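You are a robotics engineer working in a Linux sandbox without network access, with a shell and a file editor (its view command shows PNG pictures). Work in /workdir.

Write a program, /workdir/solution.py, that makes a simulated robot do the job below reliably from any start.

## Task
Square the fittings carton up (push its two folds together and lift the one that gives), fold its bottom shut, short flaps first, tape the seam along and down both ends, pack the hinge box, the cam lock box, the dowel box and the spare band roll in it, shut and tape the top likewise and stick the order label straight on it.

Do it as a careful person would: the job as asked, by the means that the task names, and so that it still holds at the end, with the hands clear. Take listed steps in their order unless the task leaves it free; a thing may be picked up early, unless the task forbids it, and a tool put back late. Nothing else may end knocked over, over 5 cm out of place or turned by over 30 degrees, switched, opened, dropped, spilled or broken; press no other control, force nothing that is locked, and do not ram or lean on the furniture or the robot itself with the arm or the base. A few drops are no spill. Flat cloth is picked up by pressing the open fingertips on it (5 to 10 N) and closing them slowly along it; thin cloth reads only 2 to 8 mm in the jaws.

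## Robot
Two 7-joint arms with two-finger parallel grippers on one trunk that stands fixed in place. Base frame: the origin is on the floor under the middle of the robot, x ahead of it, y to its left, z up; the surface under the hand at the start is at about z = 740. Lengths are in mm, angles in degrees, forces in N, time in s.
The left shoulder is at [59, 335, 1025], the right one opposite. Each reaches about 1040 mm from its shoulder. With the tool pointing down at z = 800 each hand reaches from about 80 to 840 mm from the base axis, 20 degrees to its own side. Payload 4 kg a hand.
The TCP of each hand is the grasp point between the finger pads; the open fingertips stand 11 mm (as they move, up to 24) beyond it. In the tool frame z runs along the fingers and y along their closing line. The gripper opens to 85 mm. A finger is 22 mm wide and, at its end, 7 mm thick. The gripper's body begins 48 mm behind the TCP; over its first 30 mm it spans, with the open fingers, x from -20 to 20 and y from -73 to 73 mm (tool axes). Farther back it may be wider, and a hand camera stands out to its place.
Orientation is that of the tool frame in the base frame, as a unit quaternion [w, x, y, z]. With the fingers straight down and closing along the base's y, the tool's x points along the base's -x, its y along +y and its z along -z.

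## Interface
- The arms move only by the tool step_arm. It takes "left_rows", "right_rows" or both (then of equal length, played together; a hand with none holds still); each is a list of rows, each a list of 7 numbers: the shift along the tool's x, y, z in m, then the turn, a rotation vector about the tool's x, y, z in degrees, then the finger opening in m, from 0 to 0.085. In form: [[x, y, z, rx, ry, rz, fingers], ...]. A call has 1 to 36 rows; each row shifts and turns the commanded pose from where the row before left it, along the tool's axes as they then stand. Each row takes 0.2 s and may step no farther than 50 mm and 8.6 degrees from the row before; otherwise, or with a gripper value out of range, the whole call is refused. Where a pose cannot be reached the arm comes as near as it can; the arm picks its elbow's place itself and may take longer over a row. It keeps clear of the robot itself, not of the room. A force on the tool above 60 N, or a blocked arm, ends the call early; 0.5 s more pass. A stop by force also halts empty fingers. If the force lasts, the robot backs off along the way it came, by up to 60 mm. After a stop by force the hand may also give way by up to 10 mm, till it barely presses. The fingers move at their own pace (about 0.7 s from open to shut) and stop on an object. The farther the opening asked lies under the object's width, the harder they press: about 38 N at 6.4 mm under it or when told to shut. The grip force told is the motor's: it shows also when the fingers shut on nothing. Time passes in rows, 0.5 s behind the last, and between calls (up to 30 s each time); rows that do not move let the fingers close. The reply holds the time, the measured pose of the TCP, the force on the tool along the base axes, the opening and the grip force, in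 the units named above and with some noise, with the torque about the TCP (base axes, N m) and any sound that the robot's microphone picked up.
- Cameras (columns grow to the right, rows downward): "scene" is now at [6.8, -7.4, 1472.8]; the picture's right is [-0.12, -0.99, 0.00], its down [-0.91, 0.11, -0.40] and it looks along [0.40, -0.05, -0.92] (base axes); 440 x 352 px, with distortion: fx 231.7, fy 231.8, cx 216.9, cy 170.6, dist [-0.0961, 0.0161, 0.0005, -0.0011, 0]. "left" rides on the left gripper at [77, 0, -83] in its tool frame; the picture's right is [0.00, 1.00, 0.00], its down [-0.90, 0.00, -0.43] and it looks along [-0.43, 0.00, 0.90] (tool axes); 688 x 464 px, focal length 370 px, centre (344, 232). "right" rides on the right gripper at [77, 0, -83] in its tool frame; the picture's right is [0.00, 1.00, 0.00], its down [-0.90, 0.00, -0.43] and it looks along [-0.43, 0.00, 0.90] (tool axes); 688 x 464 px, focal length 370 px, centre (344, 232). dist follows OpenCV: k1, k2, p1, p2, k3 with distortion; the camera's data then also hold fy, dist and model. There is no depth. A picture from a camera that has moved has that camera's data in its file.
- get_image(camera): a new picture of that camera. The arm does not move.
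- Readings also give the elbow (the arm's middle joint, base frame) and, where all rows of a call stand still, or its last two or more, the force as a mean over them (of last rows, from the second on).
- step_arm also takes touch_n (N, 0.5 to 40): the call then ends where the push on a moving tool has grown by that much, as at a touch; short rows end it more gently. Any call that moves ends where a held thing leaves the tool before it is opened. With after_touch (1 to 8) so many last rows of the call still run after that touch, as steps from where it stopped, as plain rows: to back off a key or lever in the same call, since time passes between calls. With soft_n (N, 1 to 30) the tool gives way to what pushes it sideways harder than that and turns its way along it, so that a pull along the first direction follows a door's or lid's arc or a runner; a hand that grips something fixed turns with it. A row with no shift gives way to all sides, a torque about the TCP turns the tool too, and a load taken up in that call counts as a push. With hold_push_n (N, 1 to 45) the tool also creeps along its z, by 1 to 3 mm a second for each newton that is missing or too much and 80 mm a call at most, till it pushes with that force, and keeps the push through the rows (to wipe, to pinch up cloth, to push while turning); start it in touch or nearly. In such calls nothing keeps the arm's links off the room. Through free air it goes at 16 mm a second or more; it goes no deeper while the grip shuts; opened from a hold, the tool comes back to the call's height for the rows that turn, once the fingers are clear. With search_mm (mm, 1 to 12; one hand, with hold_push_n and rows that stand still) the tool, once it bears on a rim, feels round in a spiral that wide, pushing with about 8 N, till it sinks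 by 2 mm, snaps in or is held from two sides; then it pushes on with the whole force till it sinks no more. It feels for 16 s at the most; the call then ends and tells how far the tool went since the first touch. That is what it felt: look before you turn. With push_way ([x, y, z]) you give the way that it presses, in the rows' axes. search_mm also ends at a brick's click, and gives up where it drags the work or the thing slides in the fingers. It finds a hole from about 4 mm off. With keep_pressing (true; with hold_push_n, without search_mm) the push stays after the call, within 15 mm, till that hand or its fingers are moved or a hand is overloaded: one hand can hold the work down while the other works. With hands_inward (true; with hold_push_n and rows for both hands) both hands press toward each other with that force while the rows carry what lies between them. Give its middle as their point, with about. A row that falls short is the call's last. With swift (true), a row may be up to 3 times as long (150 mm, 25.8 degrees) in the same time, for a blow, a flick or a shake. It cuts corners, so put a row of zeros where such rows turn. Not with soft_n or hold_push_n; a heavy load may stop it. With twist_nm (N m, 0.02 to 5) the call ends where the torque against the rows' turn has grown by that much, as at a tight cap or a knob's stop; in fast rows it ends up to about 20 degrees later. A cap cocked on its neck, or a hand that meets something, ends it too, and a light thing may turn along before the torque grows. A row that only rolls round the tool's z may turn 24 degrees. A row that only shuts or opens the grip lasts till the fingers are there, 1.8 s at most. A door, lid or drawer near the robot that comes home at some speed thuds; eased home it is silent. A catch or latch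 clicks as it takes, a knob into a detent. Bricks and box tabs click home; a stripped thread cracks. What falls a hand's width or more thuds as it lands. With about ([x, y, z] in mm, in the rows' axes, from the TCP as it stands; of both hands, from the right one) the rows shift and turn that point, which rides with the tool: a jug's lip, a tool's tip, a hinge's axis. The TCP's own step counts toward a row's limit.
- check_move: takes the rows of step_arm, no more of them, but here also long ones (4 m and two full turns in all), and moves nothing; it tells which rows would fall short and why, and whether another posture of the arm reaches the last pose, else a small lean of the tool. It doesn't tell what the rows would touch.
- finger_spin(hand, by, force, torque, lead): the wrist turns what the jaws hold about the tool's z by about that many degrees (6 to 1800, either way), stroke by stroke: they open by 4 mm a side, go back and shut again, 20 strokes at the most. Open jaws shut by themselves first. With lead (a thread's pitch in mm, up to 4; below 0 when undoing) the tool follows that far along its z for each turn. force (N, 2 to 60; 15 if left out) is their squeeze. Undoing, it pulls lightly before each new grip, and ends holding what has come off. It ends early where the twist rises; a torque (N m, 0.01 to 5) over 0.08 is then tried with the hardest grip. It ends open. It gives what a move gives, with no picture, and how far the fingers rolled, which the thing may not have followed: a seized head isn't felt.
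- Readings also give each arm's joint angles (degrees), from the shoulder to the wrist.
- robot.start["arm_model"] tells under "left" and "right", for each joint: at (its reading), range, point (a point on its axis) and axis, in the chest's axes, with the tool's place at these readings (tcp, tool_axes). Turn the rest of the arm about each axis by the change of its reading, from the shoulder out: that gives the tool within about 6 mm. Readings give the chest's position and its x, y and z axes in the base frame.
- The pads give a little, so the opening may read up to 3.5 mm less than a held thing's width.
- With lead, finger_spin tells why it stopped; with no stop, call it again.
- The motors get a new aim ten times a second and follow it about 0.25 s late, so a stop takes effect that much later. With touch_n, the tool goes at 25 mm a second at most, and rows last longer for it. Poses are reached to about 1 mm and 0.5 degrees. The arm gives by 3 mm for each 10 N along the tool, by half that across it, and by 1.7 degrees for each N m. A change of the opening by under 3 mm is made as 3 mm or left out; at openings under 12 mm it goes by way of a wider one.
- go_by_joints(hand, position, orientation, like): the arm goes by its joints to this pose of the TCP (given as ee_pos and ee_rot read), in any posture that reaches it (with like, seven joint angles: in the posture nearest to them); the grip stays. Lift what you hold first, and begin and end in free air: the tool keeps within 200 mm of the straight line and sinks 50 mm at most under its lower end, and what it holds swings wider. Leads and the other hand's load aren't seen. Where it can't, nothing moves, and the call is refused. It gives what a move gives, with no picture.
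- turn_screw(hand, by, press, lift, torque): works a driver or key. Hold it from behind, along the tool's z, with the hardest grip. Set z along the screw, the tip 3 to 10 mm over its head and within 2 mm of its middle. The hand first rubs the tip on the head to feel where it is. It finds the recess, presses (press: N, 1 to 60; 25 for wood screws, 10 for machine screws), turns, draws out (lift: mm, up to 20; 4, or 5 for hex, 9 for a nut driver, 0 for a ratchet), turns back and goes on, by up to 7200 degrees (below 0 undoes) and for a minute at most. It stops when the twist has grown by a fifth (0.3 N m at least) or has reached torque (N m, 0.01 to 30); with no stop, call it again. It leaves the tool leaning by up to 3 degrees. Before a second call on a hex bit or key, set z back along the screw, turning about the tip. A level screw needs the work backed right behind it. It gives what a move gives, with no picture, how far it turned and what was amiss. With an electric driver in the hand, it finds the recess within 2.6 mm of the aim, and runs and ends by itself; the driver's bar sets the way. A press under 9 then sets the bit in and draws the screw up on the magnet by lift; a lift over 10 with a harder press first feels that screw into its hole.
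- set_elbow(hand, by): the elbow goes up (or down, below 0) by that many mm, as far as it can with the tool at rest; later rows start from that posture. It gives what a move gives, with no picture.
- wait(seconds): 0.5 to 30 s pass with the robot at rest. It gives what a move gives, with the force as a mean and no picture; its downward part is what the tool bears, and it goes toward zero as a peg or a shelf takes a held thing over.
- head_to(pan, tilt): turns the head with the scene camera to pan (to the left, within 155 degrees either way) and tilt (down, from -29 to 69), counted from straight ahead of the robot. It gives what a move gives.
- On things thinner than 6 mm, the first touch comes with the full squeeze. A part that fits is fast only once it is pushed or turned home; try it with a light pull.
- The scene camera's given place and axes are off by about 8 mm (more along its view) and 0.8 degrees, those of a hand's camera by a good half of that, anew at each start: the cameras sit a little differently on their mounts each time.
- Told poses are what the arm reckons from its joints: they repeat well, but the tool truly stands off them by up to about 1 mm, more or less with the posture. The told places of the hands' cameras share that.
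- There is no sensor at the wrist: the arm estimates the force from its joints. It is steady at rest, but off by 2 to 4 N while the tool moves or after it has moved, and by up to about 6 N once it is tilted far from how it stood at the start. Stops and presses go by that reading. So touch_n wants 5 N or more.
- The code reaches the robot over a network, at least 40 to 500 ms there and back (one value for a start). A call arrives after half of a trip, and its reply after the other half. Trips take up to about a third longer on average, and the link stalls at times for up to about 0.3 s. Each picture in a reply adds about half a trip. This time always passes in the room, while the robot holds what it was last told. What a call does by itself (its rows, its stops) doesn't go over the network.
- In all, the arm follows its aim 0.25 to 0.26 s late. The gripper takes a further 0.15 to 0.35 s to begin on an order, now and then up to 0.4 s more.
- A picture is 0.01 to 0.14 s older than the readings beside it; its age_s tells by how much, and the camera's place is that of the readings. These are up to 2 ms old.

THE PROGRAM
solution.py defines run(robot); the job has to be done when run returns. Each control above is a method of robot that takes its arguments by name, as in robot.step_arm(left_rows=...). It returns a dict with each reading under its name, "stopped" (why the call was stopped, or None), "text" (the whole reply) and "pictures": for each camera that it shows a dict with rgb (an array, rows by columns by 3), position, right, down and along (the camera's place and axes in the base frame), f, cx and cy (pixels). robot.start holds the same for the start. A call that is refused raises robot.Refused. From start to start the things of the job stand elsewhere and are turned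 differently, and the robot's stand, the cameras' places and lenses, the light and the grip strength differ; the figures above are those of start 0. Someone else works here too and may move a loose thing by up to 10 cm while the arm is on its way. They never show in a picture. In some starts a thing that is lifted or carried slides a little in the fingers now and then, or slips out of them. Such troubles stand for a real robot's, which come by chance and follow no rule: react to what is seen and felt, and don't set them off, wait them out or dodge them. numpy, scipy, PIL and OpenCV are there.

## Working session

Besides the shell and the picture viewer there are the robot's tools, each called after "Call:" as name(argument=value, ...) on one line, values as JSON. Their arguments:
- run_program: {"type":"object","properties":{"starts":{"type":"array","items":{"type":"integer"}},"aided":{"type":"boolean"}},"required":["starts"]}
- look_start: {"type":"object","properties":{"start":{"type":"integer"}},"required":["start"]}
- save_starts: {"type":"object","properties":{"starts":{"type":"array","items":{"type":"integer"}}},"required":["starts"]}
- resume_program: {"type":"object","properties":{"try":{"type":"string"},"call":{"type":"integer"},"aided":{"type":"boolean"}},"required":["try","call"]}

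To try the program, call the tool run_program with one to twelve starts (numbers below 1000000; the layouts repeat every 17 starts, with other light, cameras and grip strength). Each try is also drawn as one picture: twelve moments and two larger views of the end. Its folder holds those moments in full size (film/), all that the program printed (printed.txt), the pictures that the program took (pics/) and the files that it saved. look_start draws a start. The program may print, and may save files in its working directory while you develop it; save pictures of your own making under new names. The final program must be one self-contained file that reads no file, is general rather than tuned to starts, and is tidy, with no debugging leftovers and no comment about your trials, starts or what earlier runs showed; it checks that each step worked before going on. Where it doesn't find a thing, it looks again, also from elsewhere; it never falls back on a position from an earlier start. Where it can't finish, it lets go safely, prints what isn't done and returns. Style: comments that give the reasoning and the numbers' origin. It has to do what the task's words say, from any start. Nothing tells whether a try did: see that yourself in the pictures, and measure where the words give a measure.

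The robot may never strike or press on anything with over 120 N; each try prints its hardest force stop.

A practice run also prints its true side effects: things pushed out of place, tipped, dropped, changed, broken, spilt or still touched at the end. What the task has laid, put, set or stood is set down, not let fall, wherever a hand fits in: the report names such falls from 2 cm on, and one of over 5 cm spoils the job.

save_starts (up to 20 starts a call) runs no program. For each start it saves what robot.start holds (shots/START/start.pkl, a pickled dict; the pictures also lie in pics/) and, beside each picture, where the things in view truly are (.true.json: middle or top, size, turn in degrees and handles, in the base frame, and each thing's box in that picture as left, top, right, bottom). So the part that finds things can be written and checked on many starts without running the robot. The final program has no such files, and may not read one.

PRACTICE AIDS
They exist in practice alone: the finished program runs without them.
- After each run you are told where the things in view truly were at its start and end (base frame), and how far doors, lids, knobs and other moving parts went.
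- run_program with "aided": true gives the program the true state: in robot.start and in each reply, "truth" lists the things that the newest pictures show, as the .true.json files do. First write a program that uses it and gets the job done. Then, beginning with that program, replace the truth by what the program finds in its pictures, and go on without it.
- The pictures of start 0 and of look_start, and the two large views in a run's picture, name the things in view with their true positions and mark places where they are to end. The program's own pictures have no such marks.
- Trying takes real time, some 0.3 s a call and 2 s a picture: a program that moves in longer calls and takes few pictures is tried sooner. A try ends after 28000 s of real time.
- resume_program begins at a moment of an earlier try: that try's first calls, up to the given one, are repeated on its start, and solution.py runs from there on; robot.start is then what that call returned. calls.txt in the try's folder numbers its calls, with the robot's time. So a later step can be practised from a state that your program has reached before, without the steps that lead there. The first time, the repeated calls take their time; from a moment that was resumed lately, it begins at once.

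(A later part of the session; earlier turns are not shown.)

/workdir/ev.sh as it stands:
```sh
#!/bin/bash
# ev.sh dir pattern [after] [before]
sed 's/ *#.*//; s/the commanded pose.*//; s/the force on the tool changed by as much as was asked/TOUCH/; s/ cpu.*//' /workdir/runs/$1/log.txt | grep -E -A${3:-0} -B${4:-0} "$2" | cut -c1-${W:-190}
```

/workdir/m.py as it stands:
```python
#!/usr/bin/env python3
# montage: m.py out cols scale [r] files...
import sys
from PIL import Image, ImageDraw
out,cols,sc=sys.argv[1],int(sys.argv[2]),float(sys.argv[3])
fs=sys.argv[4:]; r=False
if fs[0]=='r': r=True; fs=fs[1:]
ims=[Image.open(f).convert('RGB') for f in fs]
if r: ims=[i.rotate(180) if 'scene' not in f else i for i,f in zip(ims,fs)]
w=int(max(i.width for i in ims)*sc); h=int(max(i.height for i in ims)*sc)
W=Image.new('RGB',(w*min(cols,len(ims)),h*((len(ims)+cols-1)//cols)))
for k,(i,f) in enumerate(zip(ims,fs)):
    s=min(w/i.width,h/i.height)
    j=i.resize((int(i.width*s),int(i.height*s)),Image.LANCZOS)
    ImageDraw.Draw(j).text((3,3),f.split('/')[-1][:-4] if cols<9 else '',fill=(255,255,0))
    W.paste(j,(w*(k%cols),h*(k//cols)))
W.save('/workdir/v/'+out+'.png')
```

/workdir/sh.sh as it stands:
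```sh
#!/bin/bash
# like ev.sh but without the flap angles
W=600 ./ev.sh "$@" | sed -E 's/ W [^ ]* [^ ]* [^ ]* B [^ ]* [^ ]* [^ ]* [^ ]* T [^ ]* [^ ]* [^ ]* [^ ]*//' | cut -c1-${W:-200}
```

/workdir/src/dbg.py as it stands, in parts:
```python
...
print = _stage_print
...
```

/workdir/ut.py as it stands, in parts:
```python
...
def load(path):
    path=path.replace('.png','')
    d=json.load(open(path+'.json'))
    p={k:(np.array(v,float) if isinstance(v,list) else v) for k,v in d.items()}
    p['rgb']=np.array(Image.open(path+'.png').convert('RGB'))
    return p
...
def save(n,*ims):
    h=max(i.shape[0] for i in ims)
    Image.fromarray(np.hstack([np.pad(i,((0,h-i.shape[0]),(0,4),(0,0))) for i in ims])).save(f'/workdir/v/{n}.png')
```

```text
truly, at the start (base frame, mm): fittings carton middle [473.0, 12.0, 742.0], turned -90.0 degrees; hinge box middle [522.0, 175.0, 757.0], turned -174.0 degrees; fittings carton inside top [431.0, 11.0, 818.0], turned -90.0 degrees; cam lock box middle [489.0, 298.0, 755.0], turned -155.0 degrees; dowel box middle [366.0, 214.0, 756.0], turned -96.0 degrees; spare band roll middle [653.0, 152.0, 751.0], turned -107.0 degrees; order label middle [491.0, -499.0, 815.0], turned -77.0 degrees; fittings carton back bottom flap middle [388.0, -139.0, 751.0], turned to 0.0 degrees (shut 90.0, open 0.0); fittings carton back wall middle [474.0, -138.0, 751.0], turned to 178.0 degrees (shut 90.0, open 0.0); red tape gun middle [502.0, -309.0, 769.0], turned 0.0 degrees; fittings carton back top flap middle [561.0, -137.0, 751.0], turned to 0.0 degrees (shut 90.0, open 0.0); fittings carton front bottom flap middle [387.0, 11.0, 742.0], turned to 0.0 degrees (shut 90.0, open 0.0); fittings carton left bottom flap middle [391.0, 46.0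, 748.0], turned to 0.0 degrees (shut 90.0, open 0.0); fittings carton left wall middle [473.0, 47.0, 748.0], turned to 2.0 degrees (shut 90.0, open 0.0); fittings carton front top flap middle [560.0, 12.0, 742.0], turned to 0.0 degrees (shut 90.0, open 0.0); fittings carton left top flap middle [556.0, 47.0, 748.0], turned to 0.0 degrees (shut 90.0, open 0.0)
truly, at the end (base frame, mm): fittings carton middle [618.0, 0.0, 790.0], turned -91.0 degrees; hinge box middle [589.0, 47.0, 765.0], turned 88.0 degrees; cam lock box middle [588.0, -49.0, 762.0], turned -90.0 degrees; spare band roll middle [377.0, 369.0, 751.0], turned -86.0 degrees; order label middle [491.0, -499.0, 815.0], turned -77.0 degrees; fittings carton left top flap middle [543.0, 113.0, 872.0], turned to -0.0 degrees (shut 90.0, open 0.0); order label dispenser middle [541.0, -488.0, 777.0], turned -77.0 degrees; red tape gun middle [503.0, -308.0, 769.0], turned 0.0 degrees; fittings carton left wall middle [543.0, 113.0, 790.0], turned to 89.2 degrees (shut 90.0, open 0.0); fittings carton right top flap middle [539.0, -111.0, 872.0], turned to 0.0 degrees (shut 90.0, open 0.0); fittings carton back top flap middle [465.0, 1.0, 876.0], turned to 0.7 degrees (shut 90.0, open 0.0); fittings carton front top flap middle [618.0, 0.0, 876.0], turned to 0.2 degrees (shut 90.0, open 0.0); fittings carton right wall middle [539.0, -111.0, 790.0], turned to 89.3 degrees (shut 90.0, open 0.0); fittings carton back wall middle [464.0, 1.0, 790.0], turned to 90.7 degrees (shut 90.0, open 0.0)
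truly, parts that move: fittings carton back bottom flap turns from 90 (shut) to 0 (open) degrees: 0 at the start, 0 to 90.3 on the way, 90.2 at the end; fittings carton back wall turns from 90 (shut) to 0 (open) degrees: 178 at the start, 45 to 178 on the way, 90.7 at the end; fittings carton back top flap turns from 90 (shut) to 0 (open) degrees: 0 at the start, -0.6 to 0.8 on the way, 0.7 at the end; fittings carton front bottom flap turns from 90 (shut) to 0 (open) degrees: 0 at the start, 0 to 90.6 on the way, 90.2 at the end; fittings carton left bottom flap turns from 90 (shut) to 0 (open) degrees: 0 at the start, 0 to 124.7 on the way, 89.8 at the end; fittings carton left wall turns from 90 (shut) to 0 (open) degrees: 2 at the start, 2 to 135 on the way, 89.2 at the end; fittings carton front top flap turns from 90 (shut) to 0 (open) degrees: 0 at the start, -1 to 2.8 on the way, 0.2 at the end; fittings carton left top flap turns from 90 (shut) to 0 (open) degrees: 0 at the start, 0 to 0 on the way, -0 at the end
Trying to pack it and fold the short top flaps: the spare band roll slipped out of the fingers.
Trying to pack it and fold the short top flaps: the spare band roll is not in the fingers.
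Trying to pack it and fold the short top flaps: the spare band roll is not in the fingers.
Trying to pack it and fold the short top flaps: the spare band roll is not in the fingers.
Trying to pack it and fold the short top flaps: the spare band roll is not in the fingers.
Trying to pack it and fold the short top flaps: the spare band roll is not in the fingers.
Not done: pack it and fold the short top flaps; fold the long top flaps; tape the top; stick the label on.

start 15: the program ran to its end; ended at 1650 s after 613 calls; force stops 0; side effects: none; picture: runs/056_start15/film.png
truly, at the start (base frame, mm): fittings carton middle [528.0, 55.0, 742.0], turned -87.0 degrees; hinge box middle [788.0, 189.0, 757.0], turned 3.0 degrees; fittings carton inside top [485.0, 53.0, 818.0], turned -87.0 degrees; cam lock box middle [637.0, 233.0, 755.0], turned -61.0 degrees; dowel box middle [769.0, 91.0, 756.0], turned -174.0 degrees; spare band roll middle [527.0, 336.0, 751.0], turned 178.0 degrees; order label middle [555.0, -514.0, 815.0], turned -71.0 degrees; fittings carton back wall middle [535.0, -95.0, 751.0], turned to 178.0 degrees (shut 90.0, open 0.0); fittings carton back bottom flap middle [449.0, -99.0, 751.0], turned to 0.0 degrees (shut 90.0, open 0.0); fittings carton back top flap middle [621.0, -90.0, 751.0], turned to 0.0 degrees (shut 90.0, open 0.0); fittings carton front bottom flap middle [441.0, 51.0, 742.0], turned to 0.0 degrees (shut 90.0, open 0.0); fittings carton front top flap middle [614.0, 60.0, 742.0], turned to 0.0 degrees (shut 90.0, open 0.0); fittings carton left wall middle [526.0, 90.0, 748.0], turned to 2.0 degrees (shut 90.0, open 0.0); fittings carton left bottom flap middle [443.0, 86.0, 748.0], turned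 to 0.0 degrees (shut 90.0, open 0.0); red tape gun middle [652.0, -331.0, 769.0], turned 1.0 degrees; fittings carton left top flap middle [608.0, 94.0, 748.0], turned to 0.0 degrees (shut 90.0, open 0.0)
truly, at the end (base frame, mm): fittings carton middle [644.0, 211.0, 790.0], turned -20.0 degrees; order label middle [634.0, 181.0, 840.0], turned -111.0 degrees; fittings carton left top flap middle [548.0, 164.0, 834.0], turned to 90.0 degrees (shut 90.0, open 0.0); fittings carton front top flap middle [631.0, 175.0, 838.0], turned to 90.3 degrees (shut 90.0, open 0.0); fittings carton left wall middle [512.0, 177.0, 790.0], turned to 90.3 degrees (shut 90.0, open 0.0); order label dispenser middle [603.0, -498.0, 777.0], turned -71.0 degrees; fittings carton back top flap middle [604.0, 103.0, 838.0], turned to 90.2 degrees (shut 90.0, open 0.0); red tape gun middle [653.0, -332.0, 769.0], turned 1.0 degrees; fittings carton back wall middle [591.0, 67.0, 790.0], turned to 89.7 degrees (shut 90.0, open 0.0)
truly, parts that move: fittings carton back wall turns from 90 (shut) to 0 (open) degrees: 178 at the start, 45 to 178 on the way, 89.7 at the end; fittings carton back bottom flap turns from 90 (shut) to 0 (open) degrees: 0 at the start, 0 to 90.3 on the way, 90 at the end; fittings carton back top flap turns from 90 (shut) to 0 (open) degrees: 0 at the start, -0.1 to 90.6 on the way, 90.2 at the end; fittings carton front bottom flap turns from 90 (shut) to 0 (open) degrees: 0 at the start, 0 to 90.6 on the way, 90 at the end; fittings carton front top flap turns from 90 (shut) to 0 (open) degrees: 0 at the start, -0.4 to 90.3 on the way, 90.3 at the end; fittings carton left wall turns from 90 (shut) to 0 (open) degrees: 2 at the start, 2 to 135 on the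 way, 90.3 at the end; fittings carton left bottom flap turns from 90 (shut) to 0 (open) degrees: 0 at the start, 0 to 125.8 on the way, 89.7 at the end; fittings carton left top flap turns from 90 (shut) to 0 (open) degrees: 0 at the start, 0 to 126.2 on the way, 90 at the end
Trying to square the carton up: the spare band roll is not in the fingers.
Trying to square the carton up: the spare band roll is not in the fingers.
Trying to square the carton up: something is in the way.
Trying to pack it and fold the short top flaps: the spare band roll is not in the fingers.
Trying to pack it and fold the short top flaps: the spare band roll is not in the fingers.
The carton is packed, taped and labelled.

start 2: the program ran to its end; ended at 1388 s after 590 calls; force stops 0; side effects: none; picture: runs/056_start2/film.png
truly, at the start (base frame, mm): fittings carton middle [661.0, 174.0, 742.0], turned -95.0 degrees; hinge box middle [649.0, 375.0, 757.0], turned -96.0 degrees; fittings carton inside top [619.0, 178.0, 818.0], turned -95.0 degrees; cam lock box middle [791.0, 460.0, 755.0], turned 112.0 degrees; dowel box middle [611.0, 512.0, 756.0], turned -57.0 degrees; spare band roll middle [550.0, 367.0, 751.0], turned 25.0 degrees; order label middle [584.0, -328.0, 815.0], turned -91.0 degrees; fittings carton back bottom flap middle [563.0, 32.0, 751.0], turned to 0.0 degrees (shut 90.0, open 0.0); fittings carton right bottom flap middle [564.0, -3.0, 744.0], turned to -0.0 degrees (shut 90.0, open 0.0); fittings carton back wall middle [649.0, 25.0, 751.0], turned to 178.0 degrees (shut 90.0, open 0.0); fittings carton left bottom flap middle [582.0, 216.0, 748.0], turned to 0.0 degrees (shut 90.0, open 0.0); fittings carton front bottom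 flap middle [575.0, 182.0, 742.0], turned to 0.0 degrees (shut 90.0, open 0.0); red tape gun middle [650.0, -158.0, 769.0], turned -7.0 degrees; fittings carton left wall middle [664.0, 209.0, 748.0], turned to 2.0 degrees (shut 90.0, open 0.0)
truly, at the end (base frame, mm): fittings carton middle [642.0, 233.0, 790.0], turned -15.0 degrees; order label middle [634.0, 196.0, 840.0], turned -104.0 degrees; fittings carton left top flap middle [551.0, 177.0, 834.0], turned to 90.0 degrees (shut 90.0, open 0.0); order label dispenser middle [634.0, -329.0, 777.0], turned -91.0 degrees; fittings carton front top flap middle [633.0, 196.0, 838.0], turned to 90.3 degrees (shut 90.0, open 0.0); fittings carton left wall middle [514.0, 186.0, 790.0], turned to 90.3 degrees (shut 90.0, open 0.0); fittings carton back top flap middle [612.0, 121.0, 838.0], turned to 90.2 degrees (shut 90.0, open 0.0); red tape gun middle [654.0, -158.0, 769.0], turned -7.0 degrees; fittings carton back wall middle [603.0, 84.0, 790.0], turned to 89.7 degrees (shut 90.0, open 0.0)
truly, parts that move: fittings carton back bottom flap turns from 90 (shut) to 0 (open) degrees: 0 at the start, 0 to 90.3 on the way, 90 at the end; fittings carton right bottom flap turns from 90 (shut) to 0 (open) degrees: -0 at the start, -0 to 130.9 on the way, 89.7 at the end; fittings carton back wall turns from 90 (shut) to 0 (open) degrees: 178 at the start, 45 to 178 on the way, 89.7 at the end; fittings carton left bottom flap turns from 90 (shut) to 0 (open) degrees: 0 at the start, 0 to 123.6 on the way, 89.7 at the end; fittings carton front bottom flap turns from 90 (shut) to 0 (open) degrees: 0 at the start, 0 to 90.5 on the way, 90 at the end; fittings carton left wall turns from 90 (shut) to 0 (open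) degrees: 2 at the start, 2 to 135 on the way, 90.3 at the end; fittings carton left top flap turns from 90 (shut) to 0 (open) degrees: 0 at the start, 0 to 127.3 on the way, 90 at the end; fittings carton back top flap turns from 90 (shut) to 0 (open) degrees: 0 at the start, -0.9 to 90.6 on the way, 90.2 at the end
Trying to pack it and fold the short top flaps: the hinge box slipped out of the fingers.
Trying to tape the top: the tape gun slipped out of the fingers.
The carton is packed, taped and labelled.
```

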